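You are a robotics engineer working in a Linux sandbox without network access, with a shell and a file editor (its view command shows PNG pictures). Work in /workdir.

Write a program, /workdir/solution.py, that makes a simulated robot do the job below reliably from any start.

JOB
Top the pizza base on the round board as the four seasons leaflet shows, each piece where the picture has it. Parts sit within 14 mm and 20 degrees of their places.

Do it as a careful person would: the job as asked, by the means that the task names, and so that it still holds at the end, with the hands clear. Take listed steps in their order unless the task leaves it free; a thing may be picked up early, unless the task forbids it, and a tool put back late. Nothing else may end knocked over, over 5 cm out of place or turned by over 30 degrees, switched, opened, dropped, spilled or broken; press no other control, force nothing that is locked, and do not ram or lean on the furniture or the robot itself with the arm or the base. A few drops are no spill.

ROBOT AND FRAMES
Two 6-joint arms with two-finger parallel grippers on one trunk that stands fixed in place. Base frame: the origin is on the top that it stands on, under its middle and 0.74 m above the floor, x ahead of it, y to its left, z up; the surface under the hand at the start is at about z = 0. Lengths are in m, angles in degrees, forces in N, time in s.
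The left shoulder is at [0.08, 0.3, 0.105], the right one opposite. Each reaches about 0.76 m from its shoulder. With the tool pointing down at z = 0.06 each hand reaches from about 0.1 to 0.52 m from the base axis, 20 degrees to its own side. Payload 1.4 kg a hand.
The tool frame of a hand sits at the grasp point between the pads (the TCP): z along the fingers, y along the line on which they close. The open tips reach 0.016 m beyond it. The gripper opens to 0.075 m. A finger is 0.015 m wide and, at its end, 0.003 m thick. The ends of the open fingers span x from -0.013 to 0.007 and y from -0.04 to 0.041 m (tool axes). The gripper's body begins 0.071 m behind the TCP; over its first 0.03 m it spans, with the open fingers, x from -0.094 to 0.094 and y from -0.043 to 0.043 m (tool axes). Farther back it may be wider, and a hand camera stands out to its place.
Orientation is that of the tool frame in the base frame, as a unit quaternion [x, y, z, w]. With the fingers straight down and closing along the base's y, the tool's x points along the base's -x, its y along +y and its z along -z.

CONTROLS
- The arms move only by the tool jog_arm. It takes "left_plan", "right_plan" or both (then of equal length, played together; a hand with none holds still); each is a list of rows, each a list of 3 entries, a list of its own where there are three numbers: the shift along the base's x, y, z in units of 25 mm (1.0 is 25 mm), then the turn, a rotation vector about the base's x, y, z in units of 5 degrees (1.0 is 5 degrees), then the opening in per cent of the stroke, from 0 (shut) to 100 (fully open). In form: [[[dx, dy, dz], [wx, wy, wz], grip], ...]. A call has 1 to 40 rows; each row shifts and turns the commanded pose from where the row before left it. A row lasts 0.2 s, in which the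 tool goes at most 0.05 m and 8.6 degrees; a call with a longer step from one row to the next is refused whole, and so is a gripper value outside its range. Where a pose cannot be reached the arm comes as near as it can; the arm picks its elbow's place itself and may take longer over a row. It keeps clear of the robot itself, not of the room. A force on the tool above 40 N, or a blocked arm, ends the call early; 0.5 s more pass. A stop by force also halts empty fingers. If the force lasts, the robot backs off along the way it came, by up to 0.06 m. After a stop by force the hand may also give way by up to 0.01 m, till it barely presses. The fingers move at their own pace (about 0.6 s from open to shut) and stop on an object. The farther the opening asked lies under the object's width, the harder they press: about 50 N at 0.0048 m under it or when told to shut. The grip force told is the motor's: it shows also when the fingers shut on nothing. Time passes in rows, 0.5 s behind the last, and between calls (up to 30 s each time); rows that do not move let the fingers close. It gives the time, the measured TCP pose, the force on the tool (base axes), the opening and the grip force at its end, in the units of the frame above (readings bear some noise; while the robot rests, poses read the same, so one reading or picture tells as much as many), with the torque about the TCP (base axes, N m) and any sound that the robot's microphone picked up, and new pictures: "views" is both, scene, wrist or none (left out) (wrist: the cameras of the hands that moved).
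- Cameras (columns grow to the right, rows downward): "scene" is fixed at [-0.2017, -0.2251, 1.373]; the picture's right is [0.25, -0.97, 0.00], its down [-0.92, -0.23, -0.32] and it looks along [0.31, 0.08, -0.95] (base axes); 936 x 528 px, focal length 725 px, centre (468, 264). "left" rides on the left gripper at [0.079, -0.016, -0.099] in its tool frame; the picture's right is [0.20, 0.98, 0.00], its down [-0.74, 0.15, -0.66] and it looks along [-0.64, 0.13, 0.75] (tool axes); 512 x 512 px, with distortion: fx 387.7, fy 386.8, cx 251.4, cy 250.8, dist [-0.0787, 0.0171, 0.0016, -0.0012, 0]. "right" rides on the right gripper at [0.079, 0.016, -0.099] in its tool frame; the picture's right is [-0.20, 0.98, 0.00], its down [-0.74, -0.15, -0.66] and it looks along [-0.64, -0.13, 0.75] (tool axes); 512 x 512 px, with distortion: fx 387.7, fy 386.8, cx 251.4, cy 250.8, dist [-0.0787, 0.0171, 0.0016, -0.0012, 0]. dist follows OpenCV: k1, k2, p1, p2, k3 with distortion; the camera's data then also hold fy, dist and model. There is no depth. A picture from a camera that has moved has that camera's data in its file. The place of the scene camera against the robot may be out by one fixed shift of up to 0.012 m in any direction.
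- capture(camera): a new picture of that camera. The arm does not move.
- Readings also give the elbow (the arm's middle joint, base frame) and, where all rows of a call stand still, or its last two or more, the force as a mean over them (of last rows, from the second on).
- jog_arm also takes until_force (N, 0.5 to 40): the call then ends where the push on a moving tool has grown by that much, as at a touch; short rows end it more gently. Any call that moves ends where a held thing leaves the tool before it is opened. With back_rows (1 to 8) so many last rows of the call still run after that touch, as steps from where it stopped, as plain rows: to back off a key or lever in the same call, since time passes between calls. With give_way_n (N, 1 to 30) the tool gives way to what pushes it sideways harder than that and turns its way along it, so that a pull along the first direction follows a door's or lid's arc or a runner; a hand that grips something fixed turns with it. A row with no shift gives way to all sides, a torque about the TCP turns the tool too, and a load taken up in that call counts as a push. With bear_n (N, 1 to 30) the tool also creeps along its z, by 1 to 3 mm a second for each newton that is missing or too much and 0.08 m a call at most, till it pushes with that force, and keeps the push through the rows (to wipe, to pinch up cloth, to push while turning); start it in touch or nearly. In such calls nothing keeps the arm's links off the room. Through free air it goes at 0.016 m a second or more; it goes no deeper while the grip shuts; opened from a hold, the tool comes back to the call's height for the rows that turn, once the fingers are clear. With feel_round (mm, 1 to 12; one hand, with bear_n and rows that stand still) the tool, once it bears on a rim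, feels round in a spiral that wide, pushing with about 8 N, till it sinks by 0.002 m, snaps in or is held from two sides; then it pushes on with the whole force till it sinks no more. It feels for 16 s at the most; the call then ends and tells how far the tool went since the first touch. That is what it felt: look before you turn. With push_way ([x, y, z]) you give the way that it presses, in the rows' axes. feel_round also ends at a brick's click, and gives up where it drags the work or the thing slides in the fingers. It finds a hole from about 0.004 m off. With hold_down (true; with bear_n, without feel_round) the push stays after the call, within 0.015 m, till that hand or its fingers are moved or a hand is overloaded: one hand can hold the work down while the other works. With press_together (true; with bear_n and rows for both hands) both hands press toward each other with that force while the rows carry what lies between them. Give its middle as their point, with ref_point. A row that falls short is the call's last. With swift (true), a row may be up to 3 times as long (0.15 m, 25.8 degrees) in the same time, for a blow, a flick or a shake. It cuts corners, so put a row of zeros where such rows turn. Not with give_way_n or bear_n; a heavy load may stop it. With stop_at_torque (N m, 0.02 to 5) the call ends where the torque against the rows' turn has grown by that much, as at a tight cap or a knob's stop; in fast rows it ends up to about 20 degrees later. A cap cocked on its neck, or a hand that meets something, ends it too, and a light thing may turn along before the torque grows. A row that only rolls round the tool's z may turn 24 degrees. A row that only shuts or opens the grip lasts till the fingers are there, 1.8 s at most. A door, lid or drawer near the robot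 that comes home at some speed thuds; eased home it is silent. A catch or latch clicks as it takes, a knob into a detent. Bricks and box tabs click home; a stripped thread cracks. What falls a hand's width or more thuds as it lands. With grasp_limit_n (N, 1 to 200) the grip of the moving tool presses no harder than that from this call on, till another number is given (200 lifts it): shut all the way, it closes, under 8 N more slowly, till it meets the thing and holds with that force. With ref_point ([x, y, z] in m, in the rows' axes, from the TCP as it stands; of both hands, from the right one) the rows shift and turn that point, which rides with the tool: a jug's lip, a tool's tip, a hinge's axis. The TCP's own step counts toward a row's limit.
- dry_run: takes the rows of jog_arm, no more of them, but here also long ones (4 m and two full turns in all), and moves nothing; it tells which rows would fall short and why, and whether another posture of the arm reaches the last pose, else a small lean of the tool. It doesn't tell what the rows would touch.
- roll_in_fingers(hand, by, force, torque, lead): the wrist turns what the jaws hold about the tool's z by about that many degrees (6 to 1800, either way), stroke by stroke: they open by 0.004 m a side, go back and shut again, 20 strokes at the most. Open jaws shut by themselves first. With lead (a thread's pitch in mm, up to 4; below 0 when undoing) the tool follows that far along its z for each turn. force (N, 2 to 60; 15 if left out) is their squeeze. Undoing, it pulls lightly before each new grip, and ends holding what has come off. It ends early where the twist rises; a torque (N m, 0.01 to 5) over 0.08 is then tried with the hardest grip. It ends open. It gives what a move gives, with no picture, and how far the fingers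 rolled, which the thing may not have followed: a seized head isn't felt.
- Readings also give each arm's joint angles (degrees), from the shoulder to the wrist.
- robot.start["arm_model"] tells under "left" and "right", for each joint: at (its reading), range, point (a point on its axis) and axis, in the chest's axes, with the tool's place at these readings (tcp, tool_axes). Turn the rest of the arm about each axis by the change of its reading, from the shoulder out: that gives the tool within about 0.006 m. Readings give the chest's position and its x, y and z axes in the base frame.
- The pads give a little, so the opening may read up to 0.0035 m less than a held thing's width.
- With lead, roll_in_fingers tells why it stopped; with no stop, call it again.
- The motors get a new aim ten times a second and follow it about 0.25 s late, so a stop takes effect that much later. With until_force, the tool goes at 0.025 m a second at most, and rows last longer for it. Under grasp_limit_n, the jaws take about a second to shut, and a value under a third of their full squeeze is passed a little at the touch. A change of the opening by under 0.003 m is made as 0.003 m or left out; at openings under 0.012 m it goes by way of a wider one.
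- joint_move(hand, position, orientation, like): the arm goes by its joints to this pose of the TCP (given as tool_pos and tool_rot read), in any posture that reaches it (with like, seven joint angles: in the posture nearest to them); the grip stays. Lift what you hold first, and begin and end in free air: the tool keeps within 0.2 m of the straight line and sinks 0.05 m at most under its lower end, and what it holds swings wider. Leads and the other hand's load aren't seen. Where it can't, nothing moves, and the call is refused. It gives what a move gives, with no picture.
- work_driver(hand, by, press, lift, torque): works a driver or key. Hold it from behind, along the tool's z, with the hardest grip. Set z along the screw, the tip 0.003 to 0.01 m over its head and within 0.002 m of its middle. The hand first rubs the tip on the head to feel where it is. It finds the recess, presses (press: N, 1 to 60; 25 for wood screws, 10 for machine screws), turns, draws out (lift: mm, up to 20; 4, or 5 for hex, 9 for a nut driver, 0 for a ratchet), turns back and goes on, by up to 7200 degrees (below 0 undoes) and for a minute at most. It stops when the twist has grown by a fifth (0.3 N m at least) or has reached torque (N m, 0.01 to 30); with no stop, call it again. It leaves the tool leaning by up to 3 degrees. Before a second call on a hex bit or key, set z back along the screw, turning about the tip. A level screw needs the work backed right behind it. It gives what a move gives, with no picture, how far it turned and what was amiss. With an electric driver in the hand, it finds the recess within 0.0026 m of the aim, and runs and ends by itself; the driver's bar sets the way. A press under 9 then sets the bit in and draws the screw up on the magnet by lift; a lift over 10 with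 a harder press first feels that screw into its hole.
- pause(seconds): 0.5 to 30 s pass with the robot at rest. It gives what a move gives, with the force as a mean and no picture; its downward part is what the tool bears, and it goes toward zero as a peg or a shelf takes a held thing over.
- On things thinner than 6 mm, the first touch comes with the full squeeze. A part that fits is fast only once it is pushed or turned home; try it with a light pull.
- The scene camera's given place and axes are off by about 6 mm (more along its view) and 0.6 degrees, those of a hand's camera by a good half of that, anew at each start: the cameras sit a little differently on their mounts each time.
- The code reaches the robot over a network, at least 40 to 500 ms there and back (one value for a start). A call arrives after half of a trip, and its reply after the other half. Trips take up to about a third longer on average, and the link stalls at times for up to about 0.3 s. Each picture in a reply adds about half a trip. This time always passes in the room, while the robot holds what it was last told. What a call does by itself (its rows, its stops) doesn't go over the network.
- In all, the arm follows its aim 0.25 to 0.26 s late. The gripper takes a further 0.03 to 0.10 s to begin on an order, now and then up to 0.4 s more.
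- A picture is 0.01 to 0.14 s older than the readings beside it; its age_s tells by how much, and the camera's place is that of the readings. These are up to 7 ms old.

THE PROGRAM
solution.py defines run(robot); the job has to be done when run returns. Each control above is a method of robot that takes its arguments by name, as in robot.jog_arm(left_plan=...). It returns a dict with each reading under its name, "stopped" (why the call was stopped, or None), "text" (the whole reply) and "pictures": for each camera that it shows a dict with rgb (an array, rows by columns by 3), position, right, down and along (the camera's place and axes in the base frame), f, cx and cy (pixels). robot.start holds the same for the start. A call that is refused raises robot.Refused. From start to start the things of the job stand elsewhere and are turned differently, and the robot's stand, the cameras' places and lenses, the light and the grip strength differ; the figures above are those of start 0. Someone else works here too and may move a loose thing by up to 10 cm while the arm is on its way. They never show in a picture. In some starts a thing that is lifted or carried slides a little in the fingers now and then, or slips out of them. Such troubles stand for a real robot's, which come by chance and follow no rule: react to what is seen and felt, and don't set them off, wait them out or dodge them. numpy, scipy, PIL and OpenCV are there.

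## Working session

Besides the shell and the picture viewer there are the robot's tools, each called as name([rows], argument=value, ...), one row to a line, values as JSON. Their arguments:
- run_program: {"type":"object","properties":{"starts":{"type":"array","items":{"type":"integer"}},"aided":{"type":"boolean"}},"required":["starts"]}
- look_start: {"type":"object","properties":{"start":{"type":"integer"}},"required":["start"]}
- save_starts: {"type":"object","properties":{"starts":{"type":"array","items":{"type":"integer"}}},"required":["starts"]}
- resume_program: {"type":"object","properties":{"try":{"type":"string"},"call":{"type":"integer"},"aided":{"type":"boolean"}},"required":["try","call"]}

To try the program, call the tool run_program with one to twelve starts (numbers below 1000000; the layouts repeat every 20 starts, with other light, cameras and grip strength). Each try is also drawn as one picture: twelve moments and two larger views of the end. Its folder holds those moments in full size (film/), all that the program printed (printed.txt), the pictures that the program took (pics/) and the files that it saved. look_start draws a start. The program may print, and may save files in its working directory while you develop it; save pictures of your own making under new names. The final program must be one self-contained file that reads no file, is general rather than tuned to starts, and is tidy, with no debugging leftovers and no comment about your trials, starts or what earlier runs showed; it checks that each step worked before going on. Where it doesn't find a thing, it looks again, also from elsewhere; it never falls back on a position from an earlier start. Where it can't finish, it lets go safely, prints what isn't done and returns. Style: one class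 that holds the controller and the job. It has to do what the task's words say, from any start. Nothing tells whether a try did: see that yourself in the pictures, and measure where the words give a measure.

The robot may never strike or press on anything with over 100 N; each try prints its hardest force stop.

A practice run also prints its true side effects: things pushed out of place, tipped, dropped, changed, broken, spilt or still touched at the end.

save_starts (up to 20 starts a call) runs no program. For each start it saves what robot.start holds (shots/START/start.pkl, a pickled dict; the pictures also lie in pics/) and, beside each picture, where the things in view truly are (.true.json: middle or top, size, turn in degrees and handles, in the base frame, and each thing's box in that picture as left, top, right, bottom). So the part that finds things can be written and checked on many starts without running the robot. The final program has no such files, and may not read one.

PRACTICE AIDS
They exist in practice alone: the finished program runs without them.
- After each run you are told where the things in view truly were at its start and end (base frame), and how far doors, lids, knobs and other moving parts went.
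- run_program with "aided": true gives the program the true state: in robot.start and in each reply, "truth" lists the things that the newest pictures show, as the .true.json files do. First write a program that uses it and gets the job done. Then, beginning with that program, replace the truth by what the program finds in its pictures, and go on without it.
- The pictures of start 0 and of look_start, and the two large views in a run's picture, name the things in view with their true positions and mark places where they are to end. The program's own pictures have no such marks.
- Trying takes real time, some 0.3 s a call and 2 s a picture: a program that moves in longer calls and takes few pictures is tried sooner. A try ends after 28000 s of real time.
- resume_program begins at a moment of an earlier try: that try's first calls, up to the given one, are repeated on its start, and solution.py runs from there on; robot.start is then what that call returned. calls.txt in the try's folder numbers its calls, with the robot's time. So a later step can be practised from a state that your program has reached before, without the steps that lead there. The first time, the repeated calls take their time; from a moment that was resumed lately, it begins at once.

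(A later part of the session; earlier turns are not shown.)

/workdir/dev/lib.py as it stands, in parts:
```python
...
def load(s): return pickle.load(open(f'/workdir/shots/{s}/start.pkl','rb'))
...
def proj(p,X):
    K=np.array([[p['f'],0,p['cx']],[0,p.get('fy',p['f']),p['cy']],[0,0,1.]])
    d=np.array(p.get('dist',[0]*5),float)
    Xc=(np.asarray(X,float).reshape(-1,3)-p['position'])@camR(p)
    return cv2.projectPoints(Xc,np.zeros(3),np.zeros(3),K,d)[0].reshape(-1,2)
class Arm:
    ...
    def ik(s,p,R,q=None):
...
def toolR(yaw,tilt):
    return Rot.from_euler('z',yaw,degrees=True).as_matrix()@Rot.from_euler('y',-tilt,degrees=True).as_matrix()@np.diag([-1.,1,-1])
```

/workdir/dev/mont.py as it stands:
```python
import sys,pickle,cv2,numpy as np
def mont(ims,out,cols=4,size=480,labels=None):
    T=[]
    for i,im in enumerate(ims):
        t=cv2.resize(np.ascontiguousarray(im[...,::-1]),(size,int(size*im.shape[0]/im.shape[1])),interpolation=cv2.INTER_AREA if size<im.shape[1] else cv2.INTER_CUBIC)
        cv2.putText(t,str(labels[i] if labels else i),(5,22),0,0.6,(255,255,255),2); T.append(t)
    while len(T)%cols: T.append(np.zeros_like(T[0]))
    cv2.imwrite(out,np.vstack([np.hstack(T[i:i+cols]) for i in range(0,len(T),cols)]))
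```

View /workdir/tmp/a.png

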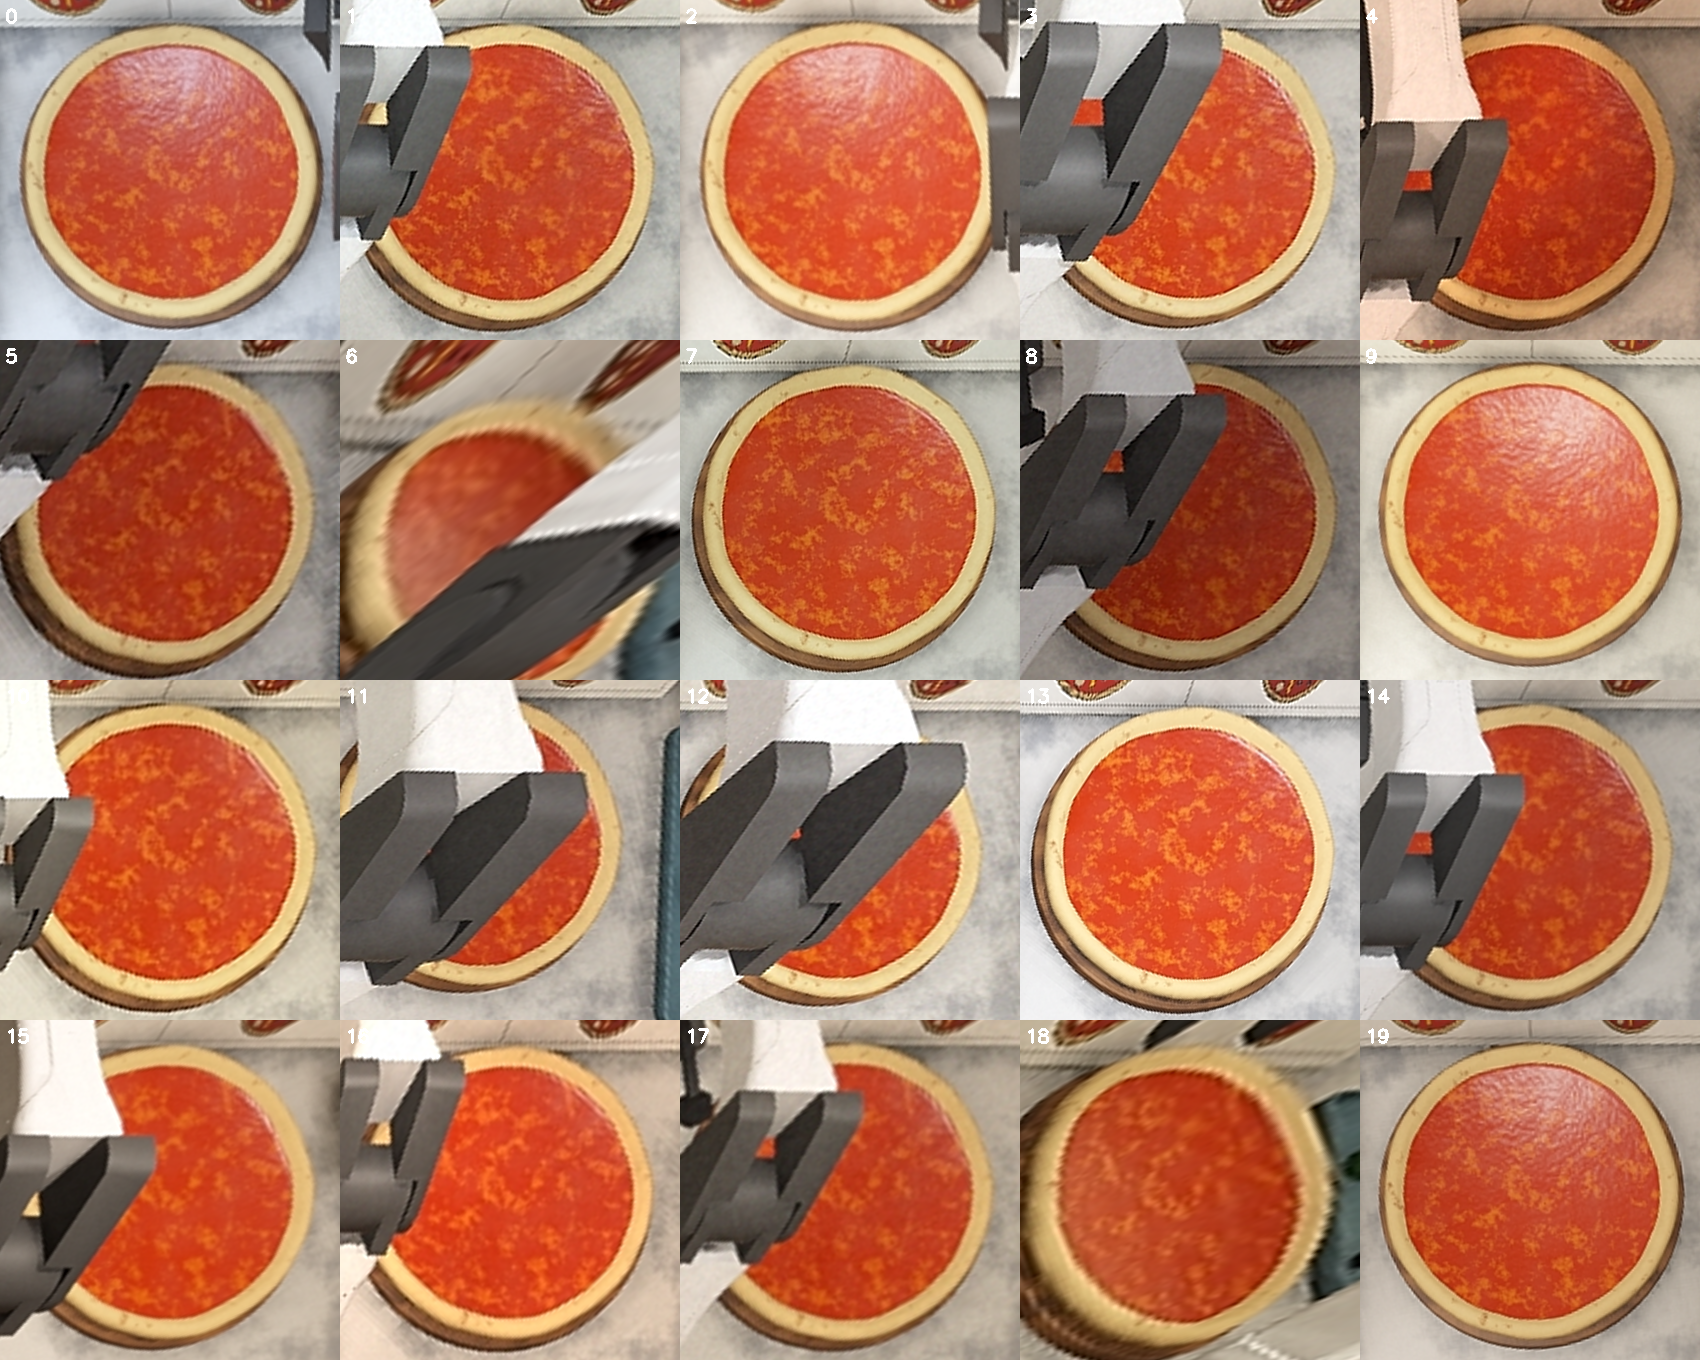

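View /workdir/tmp/b.png

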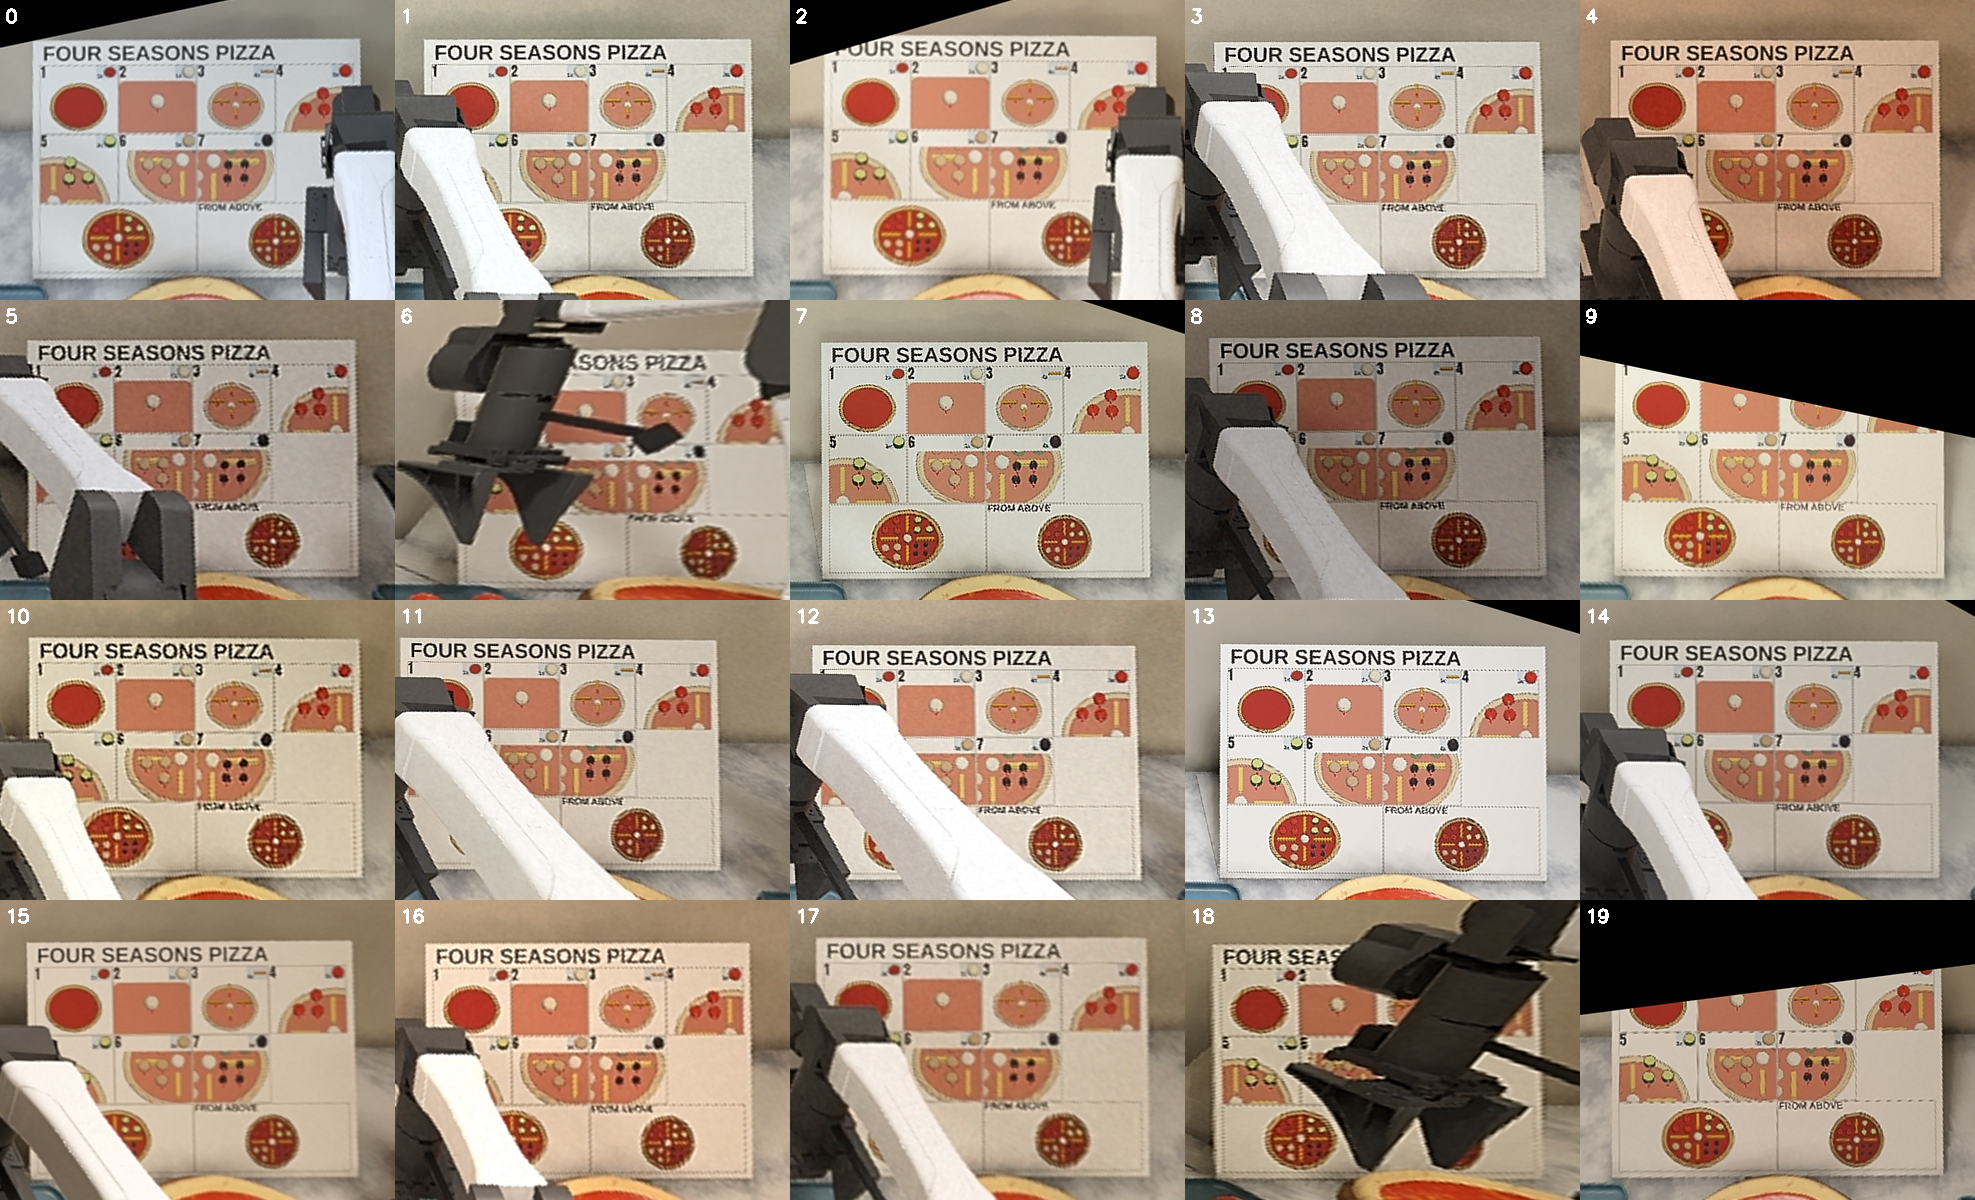

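```bash
cd /workdir; cat > solution.py <<'EOF'
import numpy as np, pickle, os, sys, time
sys.path.insert(0,'/workdir/dev')
from lib import *
def run(robot):
    S=robot.start; log=[S]
    T=S['truth']; tom=np.array([t['centre'] for t in T if t['name'][0]=='t']).mean(0)
    C=tom[:2]+[-0.085,-0.315]; LT=tom[:2]+[-0.11,0]
    cou=np.array([t['centre'] for t in T if t['name'][0]=='c']).mean(0); moz=np.array([t['centre'] for t in T if t['name'][:2]=='mo'])[0]
    RT=(cou+moz)[:2]/2
    cmd={h:(np.array(S[h+'_tool_pos']),Rot.from_quat(S[h+'_tool_rot']).as_matrix()) for h in('left','right')}
    A={h:Arm(S['arm_model'][h],np.array(S['chest position'])) for h in cmd}
    def go(h,p,yaw,tilt,g=100,views='wrist'):
        p=np.array(p);R=toolR(yaw,tilt);p0,R0=cmd[h]
        w=Rot.from_matrix(R@R0.T).as_rotvec(degrees=True)
        for f in (0.25,.5,.75,1):
            if A[h].ik(p0+f*(p-p0)*1.0,Rot.from_rotvec(w*f,degrees=True).as_matrix()@R0)[1]>1e-3: return None
        n=int(max(2,np.ceil(np.linalg.norm(p-p0)/0.03),np.ceil(np.linalg.norm(w)/8)))
        rows=[[list((p-p0)/n/0.025),list(w/n/5),g]]*n+[[[0,0,0],[0,0,0],g]]*2
        r=robot.jog_arm(**{h+'_plan':rows},views=views); cmd[h]=(p,R)
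        e=Rot.from_matrix(Rot.from_quat(r[h+'_tool_rot']).as_matrix()@R.T).as_rotvec(degrees=True)
        print(len(log),h,p.round(3),round(yaw),round(tilt),'->',np.round((np.array(r[h+'_tool_pos'])-p)*1000,1),np.round(e,1),r[h+'_force'],r['stopped'],r['t'])
        r['cmd']=(h,p,R); log.append(r); return r
    rng=np.random.default_rng(1)
    for h,TT in (('right',RT),('left',LT)):
        b=np.array([0.06,0.3 if h=='left' else -0.3])
        def rad(p): return np.degrees(np.arctan2(p[1]-b[1],p[0]-b[0]))
        go(h,[*(b+(TT-b)*0.7),0.16],rad(TT),10)
        for cen,zr,n,rr in ((TT,(0.06,0.16),18,0.06),(C,(0.08,0.2),20,0.08)):
            if cen is C:
                p=b+(C-b)*0.6; go(h,[*p,0.14],rad(C),10)
            k=0
            for it in range(400):
                yaw=rad(cen)+rng.uniform(-50,50)*(1 if k%2 else 0.3);z=rng.uniform(*zr)
                d=np.array([np.cos(np.radians(yaw)),np.sin(np.radians(yaw))])
                p=cen+rng.uniform(-rr,rr,2)-d*(z-0.02)*0.55
                if np.linalg.norm(p-b)<0.15: continue
                if go(h,[*p,z],yaw,rng.uniform(0,25)): k+=1
                if k==n: break
        p=b+(C-b)*0.6; go(h,[*p,0.14],rad(C),10)
        go(h,[*(b+(TT-b)*0.7),0.14],rad(TT),10)
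        go(h,[0.25,b[1]*1.4,0.14],rad([0.25,b[1]*1.4]),10)
    pickle.dump([dict(x) for x in log],open('log.pkl','wb'))
EOF
```

```text
(no output)
```

run_program(starts=[0,13,18,4], aided=true)

```text
start 0: the program ran to its end; ended at 173 s after 86 calls; force stops 0; side effects: none; picture: runs/005_start0/film.png
truly, at the start (base frame, m): mozzarella ball middle [0.199, -0.42, 0.017], turned -91.0 degrees; yellow pepper strip middle [0.21, 0.273, 0.01], turned -90.0 degrees; yellow pepper strip middle [0.21, 0.157, 0.01], turned -90.0 degrees; yellow pepper strip middle [0.265, 0.273, 0.01], turned -90.0 degrees; yellow pepper strip middle [0.265, 0.157, 0.01], turned -90.0 degrees; tomato half middle [0.425, 0.29, 0.014], turned -90.0 degrees; tomato half middle [0.425, 0.215, 0.014], turned -90.0 degrees; tomato half middle [0.425, 0.14, 0.014], turned -90.0 degrees; courgette round middle [0.39, -0.347, 0.012], turned -91.0 degrees; courgette round middle [0.389, -0.422, 0.012], turned -91.0 degrees; courgette round middle [0.388, -0.497, 0.012], turned -91.0 degrees; mushroom cap middle [0.345, 0.29, 0.013], turned -90.0 degrees; mushroom cap middle [0.345, 0.215, 0.013], turned -90.0 degrees; mushroom cap middle [0.345, 0.14, 0.013], turned -90.0 degrees; black olive middle [0.29, -0.392, 0.015], turned -91.0 degrees; black olive middle [0.289, -0.45, 0.015], turned -91.0 degrees
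truly, at the end (base frame, m): mozzarella ball middle [0.199, -0.42, 0.017], turned -91.0 degrees; yellow pepper strip middle [0.21, 0.273, 0.01], turned -90.0 degrees; yellow pepper strip middle [0.21, 0.157, 0.01], turned -90.0 degrees; yellow pepper strip middle [0.265, 0.273, 0.01], turned -90.0 degrees; yellow pepper strip middle [0.265, 0.157, 0.01], turned -90.0 degrees; tomato half middle [0.425, 0.29, 0.014], turned -90.0 degrees; tomato half middle [0.425, 0.215, 0.014], turned -90.0 degrees; tomato half middle [0.425, 0.14, 0.014], turned -90.0 degrees; courgette round middle [0.39, -0.347, 0.012], turned -91.0 degrees; courgette round middle [0.389, -0.422, 0.012], turned -91.0 degrees; courgette round middle [0.388, -0.497, 0.012], turned -91.0 degrees; mushroom cap middle [0.345, 0.29, 0.013], turned -90.0 degrees; mushroom cap middle [0.345, 0.215, 0.013], turned -90.0 degrees; mushroom cap middle [0.345, 0.14, 0.013], turned -90.0 degrees; black olive middle [0.29, -0.334, 0.015], turned -91.0 degrees; black olive middle [0.29, -0.392, 0.015], turned -91.0 degrees
4 -1.1] [-0.1  0.  -0. ] [0.7, -0.5, -1.7] None 124.2
63 left [0.228 0.06  0.14 ] -55 10 -> [-2.   0.3  0.6] [0.2 0.2 0.5] [-3.3, 2.4, -1.2] None 126.4
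64 left [ 0.298 -0.056  0.147] -53 14 -> [-0.7 -0.6  2.1] [-0.2 -0.1 -0.5] [-2.0, 3.5, -1.9] None 128.5
65 left [ 0.251 -0.06   0.154] -49 24 -> [-0.9 -1.7  0.3] [ 0.2  0.5 -0.5] [1.5, -2.0, -0.1] None 129.9
66 left [ 0.251 -0.066  0.177] -53 21 -> [ 1.2 -1.   1.3] [ 0.  -0.2  0.5] [-1.4, 2.4, -1.1] None 131.4
67 left [ 0.353 -0.026  0.095] -30 4 -> [2.2 2.5 0.3] [ 0.1 -0.1 -0.2] [-1.1, -0.2, 1.0] None 133.5
68 left [ 0.27  -0.065  0.104] -51 13 -> [-0.5 -0.2 -3.2] [0.3 0.6 0.2] [1.4, -3.1, 0.4] None 135.3
69 left [0.257 0.002 0.145] -57 7 -> [ 1.   0.5 -1.3] [ 0.3 -0.3  0.6] [0.5, -1.7, 0.7] None 137.0
70 left [ 0.301 -0.111  0.155] -59 21 -> [-0.1 -0.9  3.5] [ 0.2  0.1 -0.1] [0.3, 0.1, 1.8] None 139.1
71 left [ 0.329 -0.017  0.133] -89 10 -> [ 1.1 -1.5 -0.4] [ 0.  -0.3  0.6] [-1.1, -0.5, -1.0] None 141.1
72 left [ 0.287 -0.058  0.104] -50 11 -> [-0.2 -0.7 -1.1] [ 0.3  0.3 -0.4] [1.9, -1.9, 0.8] None 143.2
73 left [ 0.245 -0.109  0.136] -24 24 -> [ 1.4 -2.5  2.3] [-0.2  0.3 -0.5] [-1.6, 3.0, -1.3] None 145.1
74 left [ 0.248 -0.016  0.158] -41 5 -> [ 1.3 -2.1  0.5] [ 0.1 -0.1  0.2] [2.6, -3.4, 1.2] None 147.0
75 left [ 0.304 -0.058  0.145] -73 24 -> [ 0.6 -0.  -1.1] [0.7 0.1 0.4] [-0.1, -0.9, 0.0] None 149.0
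76 left [ 0.353 -0.023  0.137] -57 14 -> [-0.1 -1.6  0.9] [-0.1 -0.2 -0.2] [-1.9, 1.6, -1.7] None 150.7
77 left [ 0.233 -0.103  0.104] -18 3 -> [1.8 1.  0. ] [-0.3 -0.1 -0.4] [-2.0, 2.1, -1.6] None 153.0
78 left [ 0.239 -0.009  0.149] -53 14 -> [ 2.3 -0.4 -0.1] [ 0.4 -0.   0.2] [-1.2, 1.1, -1.0] None 155.0
79 left [ 0.199 -0.082  0.191] -50 18 -> [ 0.2 -1.1  1.4] [-0.1 -0.1 -0.3] [-0.8, 3.9, -2.5] None 156.9
80 left [ 0.311 -0.01   0.172] -41 20 -> [ 0.9 -0.7  0.2] [0.7 0.2 0.4] [1.3, -0.2, -0.3] None 159.2
81 left [0.373 0.035 0.155] -78 23 -> [ 2.2 -1.7  1.3] [ 0.2 -0.3  0.4] [-2.1, 1.0, -0.8] None 161.2
82 left [ 0.291 -0.08   0.092] -43 22 -> [-1.4  0.5  0.9] [ 0.2  0.4 -0.6] [-1.8, 3.2, -0.3] None 163.6
83 left [ 0.24  -0.089  0.112] -63 20 -> [ 1.1 -0.7 -1.9] [ 0.2 -0.2  0.2] [-1.0, 0.9, -0.7] None 165.2
84 left [0.228 0.06  0.14 ] -55 10 -> [ 2.8 -2.7  1.2] [ 0.2 -0.2  0. ] [1.2, -2.0, 0.5] None 167.5
85 left [0.238 0.24  0.14 ] -18 10 -> [ 2.6  0.5 -0.4] [ 0.2 -0.3  0.2] [0.5, -0.6, 1.2] None 170.0
86 left [0.25 0.42 0.14] 32 10 -> [-2.7 -1.7  0.5] [-0.1  0.5 -0.3] [-1.3, -1.2, -1.7] None 172.4

start 13: the program ran to its end; ended at 171 s after 86 calls; force stops 0; side effects: none; picture: runs/005_start13/film.png
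truly, at the start (base frame, m): mozzarella ball middle [0.246, -0.534, 0.017], turned -76.0 degrees; yellow pepper strip middle [0.259, 0.231, 0.01], turned -91.0 degrees; yellow pepper strip middle [0.257, 0.115, 0.01], turned -91.0 degrees; yellow pepper strip middle [0.314, 0.231, 0.01], turned -91.0 degrees; yellow pepper strip middle [0.312, 0.115, 0.01], turned -91.0 degrees; tomato half middle [0.474, 0.246, 0.014], turned -91.0 degrees; tomato half middle [0.473, 0.171, 0.014], turned -91.0 degrees; tomato half middle [0.472, 0.096, 0.014], turned -91.0 degrees; courgette round middle [0.412, -0.415, 0.012], turned -76.0 degrees; courgette round middle [0.43, -0.488, 0.012], turned -76.0 degrees; courgette round middle [0.448, -0.561, 0.012], turned -76.0 degrees; mushroom cap middle [0.394, 0.247, 0.013], turned -91.0 degrees; mushroom cap middle [0.393, 0.172, 0.013], turned -91.0 degrees; mushroom cap middle [0.392, 0.097, 0.013], turned -91.0 degrees; black olive middle [0.312, -0.428, 0.015], turned -76.0 degrees; black olive middle [0.326, -0.484, 0.015], turned -76.0 degrees
truly, at the end (base frame, m): mozzarella ball middle [0.246, -0.534, 0.017], turned -76.0 degrees; yellow pepper strip middle [0.259, 0.231, 0.01], turned -91.0 degrees; yellow pepper strip middle [0.257, 0.115, 0.01], turned -91.0 degrees; yellow pepper strip middle [0.314, 0.231, 0.01], turned -91.0 degrees; yellow pepper strip middle [0.312, 0.115, 0.01], turned -91.0 degrees; tomato half middle [0.474, 0.246, 0.014], turned -91.0 degrees; tomato half middle [0.473, 0.171, 0.014], turned -91.0 degrees; tomato half middle [0.472, 0.096, 0.014], turned -91.0 degrees; courgette round middle [0.412, -0.415, 0.012], turned -76.0 degrees; courgette round middle [0.43, -0.488, 0.012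], turned -76.0 degrees; courgette round middle [0.448, -0.561, 0.012], turned -76.0 degrees; mushroom cap middle [0.394, 0.247, 0.013], turned -91.0 degrees; mushroom cap middle [0.393, 0.172, 0.013], turned -91.0 degrees; mushroom cap middle [0.392, 0.097, 0.013], turned -91.0 degrees; black olive middle [0.312, -0.428, 0.015], turned -76.0 degrees; black olive middle [0.326, -0.484, 0.015], turned -76.0 degrees
.   0.3] [-2.6, 0.7, -2.0] None 120.4
63 left [0.257 0.034 0.14 ] -54 10 -> [-3.9 -1.2  0.8] [ 0.2  0.3 -0.3] [-1.6, 2.6, -1.1] None 122.9
64 left [ 0.303 -0.039  0.083] -64 16 -> [-0.1  0.2  2.4] [0.5 0.  0.3] [-0.9, 2.2, -1.4] None 124.8
65 left [ 0.252 -0.065  0.17 ] -21 21 -> [-0.2  0.4  1.5] [ 0.  -0.1 -0.2] [-1.7, 3.4, -1.4] None 127.1
66 left [ 0.414 -0.069  0.086] -44 23 -> [ 0.1  1.4 -1. ] [ 0.4 -0.3  0.3] [-4.3, 2.7, -0.5] None 129.6
67 left [ 0.327 -0.004  0.157] -56 10 -> [ 2.8  0.5 -2.4] [ 0.1 -0.2 -0. ] [0.1, 0.5, -0.7] None 131.8
68 left [ 0.354 -0.043  0.13 ] -60 16 -> [ 2.7  2.3 -0.1] [ 0.5 -0.1  0.1] [-2.7, 3.7, -1.5] None 133.3
69 left [ 0.304 -0.039  0.127] -32 7 -> [ 0.8 -0.2 -0.4] [-0.3 -0.  -0.2] [-1.6, 3.5, -1.0] None 135.2
70 left [ 0.372 -0.06   0.113] -44 22 -> [-0.5  1.9 -0.9] [0.6 0.2 0.2] [2.7, -3.6, 1.3] None 136.9
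71 left [ 0.306 -0.05   0.186] -67 19 -> [-1.4 -0.8 -4. ] [ 0.3 -0.2  0.5] [0.4, -0.4, -1.6] None 138.8
72 left [ 0.261 -0.038  0.185] -41 17 -> [ 0.3 -1.3 -2.2] [-0.1  0.2 -0.5] [0.7, -1.3, 0.6] None 140.8
73 left [ 0.326 -0.053  0.088] -96 13 -> [-0.4  1.6 -0.2] [-0.  -0.4  0.1] [-1.8, 3.2, -0.8] None 143.5
74 left [ 0.318 -0.069  0.185] -56 23 -> [ 0.5 -0.4 -3.9] [ 0.1  0.2 -0.4] [1.4, -1.8, 0.2] None 145.8
75 left [ 0.409 -0.034  0.124] -49 16 -> [ 0.9 -0.  -2. ] [ 0.1 -0.2  0.2] [0.0, 0.0, 0.8] None 147.7
76 left [ 0.296 -0.07   0.122] -64 9 -> [ 0.5 -1.3 -3.7] [ 0.1  0.1 -0. ] [1.6, -2.6, 1.7] None 149.6
77 left [ 0.383 -0.008  0.189] -47 23 -> [-1.   3.4 -3.8] [ 0.8  0.2 -0.2] [2.5, -2.6, 1.1] None 151.7
78 left [ 0.263 -0.148  0.132] -43 19 -> [-1.5  0.4  0.6] [-0.2  0.  -0.6] [-0.8, 2.8, -1.6] None 154.1
79 left [ 0.352 -0.08   0.104] -88 21 -> [-1.7  2.1 -0.9] [-0.1 -0.2  0.2] [-0.5, -0.1, -1.2] None 156.4
80 left [ 0.37  -0.062  0.094] -57 22 -> [-2.   0.4 -1.3] [ 0.1  0.5 -0.3] [-2.7, 2.5, -0.8] None 158.2
81 left [ 0.311 -0.049  0.109] -26 9 -> [-0.4  0.9 -1.4] [-0.1 -0.1 -0.4] [-1.8, 3.3, -1.1] None 160.3
82 left [ 0.306 -0.127  0.132] -43 25 -> [-0.9 -0.4  1.4] [-0.   0.2  0. ] [-2.2, 3.0, -1.8] None 162.1
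83 left [ 0.301 -0.045  0.1  ] -65 22 -> [ 1.5 -1.7 -1.2] [0.4 0.2 0.1] [1.8, -1.5, -0.7] None 163.8
84 left [0.257 0.034 0.14 ] -54 10 -> [ 0.3 -2.  -0.7] [-0.2  0.  -0.4] [0.9, -2.8, 1.7] None 165.6
85 left [0.272 0.21  0.14 ] -23 10 -> [-0.3  0.5  0.6] [ 0.1 -0.1  0.1] [-1.5, -0.1, -1.4] None 167.9
86 left [0.25 0.42 0.14] 32 10 -> [-4.7  2.  -1.7] [ 0.1  0.4 -0.2] [-0.9, -0.7, -1.2] None 170.5

start 18: the program ran to its end; ended at 172 s after 86 calls; force stops 0; side effects: none; picture: runs/005_start18/film.png
truly, at the start (base frame, m): mozzarella ball middle [0.261, -0.285, 0.017], turned -84.0 degrees; yellow pepper strip middle [0.257, 0.457, 0.01], turned -89.0 degrees; yellow pepper strip middle [0.258, 0.341, 0.01], turned -89.0 degrees; yellow pepper strip middle [0.312, 0.457, 0.01], turned -89.0 degrees; yellow pepper strip middle [0.313, 0.341, 0.01], turned -89.0 degrees; tomato half middle [0.472, 0.476, 0.014], turned -89.0 degrees; tomato half middle [0.472, 0.401, 0.014], turned -89.0 degrees; tomato half middle [0.473, 0.326, 0.014], turned -89.0 degrees; courgette round middle [0.442, -0.19, 0.012], turned -84.0 degrees; courgette round middle [0.45, -0.265, 0.012], turned -84.0 degrees; courgette round middle [0.458, -0.339, 0.012], turned -84.0 degrees; mushroom cap middle [0.392, 0.475, 0.013], turned -89.0 degrees; mushroom cap middle [0.392, 0.4, 0.013], turned -89.0 degrees; mushroom cap middle [0.393, 0.325, 0.013], turned -89.0 degrees; black olive middle [0.342, -0.189, 0.015], turned -84.0 degrees; black olive middle [0.348, -0.246, 0.015], turned -84.0 degrees
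truly, at the end (base frame, m): yellow pepper strip middle [0.257, 0.457, 0.01], turned -89.0 degrees; yellow pepper strip middle [0.258, 0.341, 0.01], turned -89.0 degrees; yellow pepper strip middle [0.312, 0.457, 0.01], turned -89.0 degrees; yellow pepper strip middle [0.313, 0.341, 0.01], turned -89.0 degrees; tomato half middle [0.472, 0.476, 0.014], turned -89.0 degrees; tomato half middle [0.472, 0.401, 0.014], turned -89.0 degrees; tomato half middle [0.473, 0.326, 0.014], turned -89.0 degrees; courgette round middle [0.442, -0.19, 0.012], turned -84.0 degrees; courgette round middle [0.45, -0.265, 0.012], turned -84.0 degrees; courgette round middle [0.458, -0.339, 0.012], turned -84.0 degrees; mushroom cap middle [0.392, 0.475, 0.013], turned -89.0 degrees; mushroom cap middle [0.392, 0.4, 0.013], turned -89.0 degrees; mushroom cap middle [0.393, 0.325, 0.013], turned -89.0 degrees; black olive middle [0.342, -0.189, 0.015], turned -84.0 degrees; black olive middle [0.348, -0.246, 0.015], turned -84.0 degrees; black olive middle [0.354, -0.304, 0.015], turned -84.0 degrees
] [-2.5, -0.1, -1.2] None 122.8
62 left [0.314 0.459 0.159] -11 1 -> [-0.5  0.7 -1.1] [0.5 0.  0.4] [2.6, 1.4, 1.2] None 125.1
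63 left [0.256 0.172 0.14 ] -33 10 -> [-1.2  0.3 -0.7] [-0.   0.3 -0.3] [-0.2, 0.8, 1.3] None 128.2
64 left [0.319 0.148 0.133] -28 8 -> [ 0.4  0.  -0.6] [ 0.  -0.1 -0.2] [-0.9, 0.2, -0.8] None 129.9
65 left [0.327 0.118 0.111] -32 4 -> [-0.3 -0.1 -0.8] [ 0.1 -0.3  0. ] [-0.5, 0.3, -0.4] None 131.4
66 left [0.336 0.173 0.13 ] -40 16 -> [0.8 1.1 0.1] [ 0.5 -0.1  0.4] [2.5, -0.4, 0.5] None 132.9
67 left [0.258 0.064 0.184] -27 10 -> [ 0.7 -0.9 -0.8] [-0.  -0.1 -0. ] [-1.3, 2.1, -2.2] None 135.0
68 left [0.349 0.076 0.147] -44 18 -> [-0.6  0.1  0.6] [ 0.4 -0.1  0.5] [-1.0, 0.1, -0.1] None 136.9
69 left [0.4   0.171 0.131] -28 6 -> [ 0.5 -0.7 -0.4] [ 0.  -0.5  0.1] [-3.0, 0.8, -1.4] None 138.8
70 left [0.264 0.191 0.19 ] -43 8 -> [ 2.5  0.3 -0.6] [-0.1 -0.3  0.1] [1.9, -1.4, 0.8] None 140.9
71 left [0.295 0.171 0.127] -11 7 -> [-0.4 -0.4  1. ] [-0.  -0.1 -0.1] [-0.1, -0.5, 0.9] None 143.1
72 left [0.343 0.163 0.196] -27 18 -> [1.9 0.2 0.1] [ 0.2 -0.3  0.2] [-1.5, 0.3, -2.3] None 144.8
73 left [0.357 0.137 0.113] -3 22 -> [-0.4  1.   0.6] [ 0.2 -0.1 -0.1] [0.8, 0.5, 1.6] None 146.7
74 left [0.236 0.099 0.188] -21 11 -> [1.5 0.2 0. ] [-0.  -0.4 -0.3] [-1.5, 0.6, -1.1] None 148.8
75 left [0.289 0.003 0.13 ] 6 7 -> [0.4 0.6 0.3] [ 0.2 -0.  -0. ] [0.9, -1.6, 0.6] None 150.9
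76 left [0.303 0.07  0.082] -25 13 -> [ 0.6  0.6 -1.2] [0.4 0.2 0.4] [1.5, -2.3, 1.0] None 152.8
77 left [0.278 0.162 0.186] -47 19 -> [ 1.7 -0.2 -1.2] [ 0.2 -0.2  0.5] [-0.5, -0.6, -1.8] None 154.9
78 left [0.244 0.164 0.185] -20 17 -> [ 1.7 -1.5 -0.1] [ 0.1 -0.3 -0.4] [1.7, -0.8, 0.5] None 156.8
79 left [0.308 0.149 0.083] -41 2 -> [-0.   0.7  0. ] [ 0.3 -0.1  0.1] [-1.1, 1.3, -0.3] None 158.9
80 left [0.388 0.095 0.111] -39 2 -> [ 2.3  0.1 -0.2] [ 0.1 -0.2 -0.4] [-0.6, 0.6, -0.4] None 160.8
81 left [0.384 0.097 0.119] -46 17 -> [ 0.5  0.3 -1.1] [0.5 0.  0.1] [-0.6, 1.0, -0.5] None 162.5
82 left [0.347 0.12  0.187] -32 12 -> [ 1.6 -1.5 -1.6] [ 0.2  0.  -0.3] [0.3, 0.7, -0.3] None 164.2
83 left [0.256 0.127 0.185] -36 13 -> [ 0.6 -0.2 -0.3] [ 0.2 -0.1 -0.1] [0.5, -0.7, 1.1] None 166.1
84 left [0.256 0.172 0.14 ] -33 10 -> [ 1.   0.8 -0.3] [0.6 0.  0.2] [0.9, -1.6, 0.4] None 167.8
85 left [0.272 0.371 0.14 ] 18 10 -> [ 0.4 -0.7  0.7] [0.5 0.4 0.1] [-1.4, -0.4, -1.7] None 170.3
86 left [0.25 0.42 0.14] 32 10 -> [-0.1 -0.3  0.4] [ 0.3  0.3 -0.1] [1.3, 1.2, 1.3] None 171.8

start 4: the program ran to its end; ended at 175 s after 86 calls; force stops 0; side effects: none; picture: runs/005_start4/film.png
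truly, at the start (base frame, m): mozzarella ball middle [0.25, -0.323, 0.017], turned -76.0 degrees; yellow pepper strip middle [0.256, 0.423, 0.01], turned -89.0 degrees; yellow pepper strip middle [0.258, 0.307, 0.01], turned -89.0 degrees; yellow pepper strip middle [0.311, 0.424, 0.01], turned -89.0 degrees; yellow pepper strip middle [0.313, 0.308, 0.01], turned -89.0 degrees; tomato half middle [0.47, 0.444, 0.014], turned -89.0 degrees; tomato half middle [0.472, 0.369, 0.014], turned -89.0 degrees; tomato half middle [0.473, 0.294, 0.014], turned -89.0 degrees; courgette round middle [0.416, -0.203, 0.012], turned -76.0 degrees; courgette round middle [0.434, -0.276, 0.012], turned -76.0 degrees; courgette round middle [0.453, -0.348, 0.012], turned -76.0 degrees; mushroom cap middle [0.39, 0.443, 0.013], turned -89.0 degrees; mushroom cap middle [0.392, 0.368, 0.013], turned -89.0 degrees; mushroom cap middle [0.393, 0.293, 0.013], turned -89.0 degrees; black olive middle [0.316, -0.216, 0.015], turned -76.0 degrees; black olive middle [0.33, -0.272, 0.015], turned -76.0 degrees
truly, at the end (base frame, m): mozzarella ball middle [0.25, -0.323, 0.017], turned -76.0 degrees; yellow pepper strip middle [0.256, 0.423, 0.01], turned -89.0 degrees; yellow pepper strip middle [0.258, 0.307, 0.01], turned -89.0 degrees; yellow pepper strip middle [0.311, 0.424, 0.01], turned -89.0 degrees; yellow pepper strip middle [0.313, 0.308, 0.01], turned -89.0 degrees; tomato half middle [0.47, 0.444, 0.014], turned -89.0 degrees; tomato half middle [0.472, 0.369, 0.014], turned -89.0 degrees; tomato half middle [0.473, 0.294, 0.014], turned -89.0 degrees; courgette round middle [0.416, -0.203, 0.012], turned -76.0 degrees; courgette round middle [0.434, -0.276, 0.012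], turned -76.0 degrees; courgette round middle [0.453, -0.348, 0.012], turned -76.0 degrees; mushroom cap middle [0.39, 0.443, 0.013], turned -89.0 degrees; mushroom cap middle [0.392, 0.368, 0.013], turned -89.0 degrees; mushroom cap middle [0.393, 0.293, 0.013], turned -89.0 degrees; black olive middle [0.316, -0.216, 0.015], turned -76.0 degrees; black olive middle [0.33, -0.272, 0.015], turned -76.0 degrees
 0.  -0.3] [-2.6, 0.3, -1.1] None 123.2
62 left [0.325 0.428 0.154] -1 5 -> [ 0.6 -0.6 -0.8] [0.  0.  0.2] [-1.9, -1.6, -0.8] None 125.1
63 left [0.256 0.152 0.14 ] -37 10 -> [-0.4  0.2 -0.1] [ 0.1  0.4 -0.5] [-2.3, 1.2, -1.3] None 128.2
64 left [0.359 0.05  0.126] -38 3 -> [2.  0.  1.4] [-0.4 -0.4 -0.4] [-3.4, 3.1, -0.9] None 130.3
65 left [0.31  0.18  0.157] -39 10 -> [0.8 0.1 0.1] [ 0.6 -0.   0.1] [1.8, -1.9, 0.0] None 132.4
66 left [0.318 0.077 0.178] -43 7 -> [ 0.7 -0.7 -0.3] [-0.5 -0.  -0.2] [-2.0, 2.4, -1.9] None 134.3
67 left [0.371 0.087 0.119] -65 9 -> [ 1.1 -0.1  0.7] [ 0.1 -0.3  0.3] [-0.9, 0.5, -0.4] None 136.0
68 left [ 0.364 -0.003  0.1  ] -23 2 -> [ 5.4 -4.9 -0.4] [-1.1 -1.3 -0.2] [1.0, 0.3, 0.0] None 138.3
69 left [0.315 0.107 0.133] -19 8 -> [ 0.5 -1.  -0.1] [0.3 0.2 0.1] [1.7, -1.5, -0.2] None 140.4
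70 left [0.329 0.089 0.111] -37 4 -> [1.5 1.  0.6] [ 0.1 -0.4  0.2] [1.2, -0.6, -0.3] None 142.1
71 left [0.351 0.154 0.13 ] -59 16 -> [ 1.5  0.7 -0.5] [ 0.5 -0.1  0.2] [1.1, -2.1, 1.4] None 144.0
72 left [0.264 0.043 0.184] -35 10 -> [ 0.6 -0.7  0.4] [-0.2 -0.2 -0.7] [-0.3, -0.7, -0.7] None 146.3
73 left [0.378 0.062 0.147] -73 18 -> [-0.3  1.6  0.6] [ 0.3 -0.2  0.3] [-1.9, 1.1, -1.7] None 148.4
74 left [0.404 0.146 0.131] -35 6 -> [ 1.8 -0.7  0.9] [ 0.1 -0.3 -0.3] [-2.9, 1.8, -2.5] None 150.5
75 left [0.3   0.183 0.19 ] -70 8 -> [2.  0.6 0. ] [ 0.3 -0.2  0.4] [1.4, -0.2, -0.7] None 152.6
76 left [0.302 0.158 0.127] -30 7 -> [1.1 0.1 1.4] [-0.3  0.1 -0.2] [0.9, -0.2, 1.5] None 154.7
77 left [0.336 0.113 0.196] -16 18 -> [ 1.6 -0.3 -0.3] [-0.  -0.  -0.3] [-2.2, 1.0, -1.6] None 156.4
78 left [0.362 0.126 0.113] -28 22 -> [0.5 1.2 0.2] [0.6 0.1 0.2] [1.4, -0.9, 0.4] None 158.1
79 left [0.23  0.028 0.188] 4 11 -> [0.6 0.4 0.3] [ 0.1  0.  -0.2] [-0.5, 0.6, -0.6] None 160.6
80 left [0.294 0.003 0.13 ] -25 7 -> [1.7 2.  1. ] [ 0.1 -0.2  0.2] [-1.6, 2.1, -1.5] None 162.5
81 left [0.299 0.029 0.082] -9 13 -> [ 0.6  1.5 -0.3] [ 0.4  0.2 -0.2] [2.0, -4.1, 1.2] None 164.2
82 left [0.271 0.124 0.186] -41 19 -> [ 2.7  0.7 -0.5] [ 0.3 -0.5  0.3] [1.1, -0.7, -0.3] None 166.3
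83 left [0.238 0.091 0.185] 6 17 -> [1.3 0.4 0.5] [-0.1 -0.  -0.3] [-0.7, 0.9, 0.0] None 168.6
84 left [0.256 0.152 0.14 ] -37 10 -> [1.  1.  0.5] [ 0.5 -0.1  0.5] [-0.3, -1.2, 0.7] None 170.8
85 left [0.271 0.348 0.14 ] 13 10 -> [0.2 1.1 0.1] [ 0.2  0.2 -0.1] [-1.6, -0.4, -1.1] None 173.3
86 left [0.25 0.42 0.14] 32 10 -> [-0.3  0.3 -0.2] [ 0.1  0.4 -0.4] [-1.8, -0.6, -1.2] None 175.0
```

```bash
ls /workdir/runs
```

```text
002_start9
003_start13
004_start0
005_start0
005_start13
005_start18
005_start4
```

```bash
cd /workdir/dev; cat > a4.py <<'EOF'
from lib import *
from mont import mont
out={}
for s in (0,13,18,4):
    L=pickle.load(open(f'../runs/005_start{s}/log.pkl','rb'))
    for r in L[1:]:
        h=r['cmd'][0];p=r['pictures'][h]
        for t in r['truth']:
            X=np.array(t['centre']);d=X-p['position'];zc=d@p['along']
            if zc<0.05: continue
            u=proj(p,X)[0]
            if not(60<u[0]<452 and 40<u[1]<230) or zc>0.19: continue
            el=np.degrees(np.arcsin(-d[2]/np.linalg.norm(d)));w=int(p['f']*(0.036 if t['name'][0]!='y' else .055)/zc)
            out.setdefault(t['name'],[]).append((el,cv2.getRectSubPix(p['rgb'],(2*w,2*w),tuple(u.astype(np.float32)))))
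I=[];lab=[]
for n,v in out.items():
    v.sort(key=lambda a:a[0])
    for k in np.linspace(0,len(v)-1,8).astype(int): I.append(v[k][1]);lab.append(int(v[k][0]))
mont(I,'../tmp/a.png',8,240,lab)
EOF
python3 a4.py
```

```text
(no output)
```

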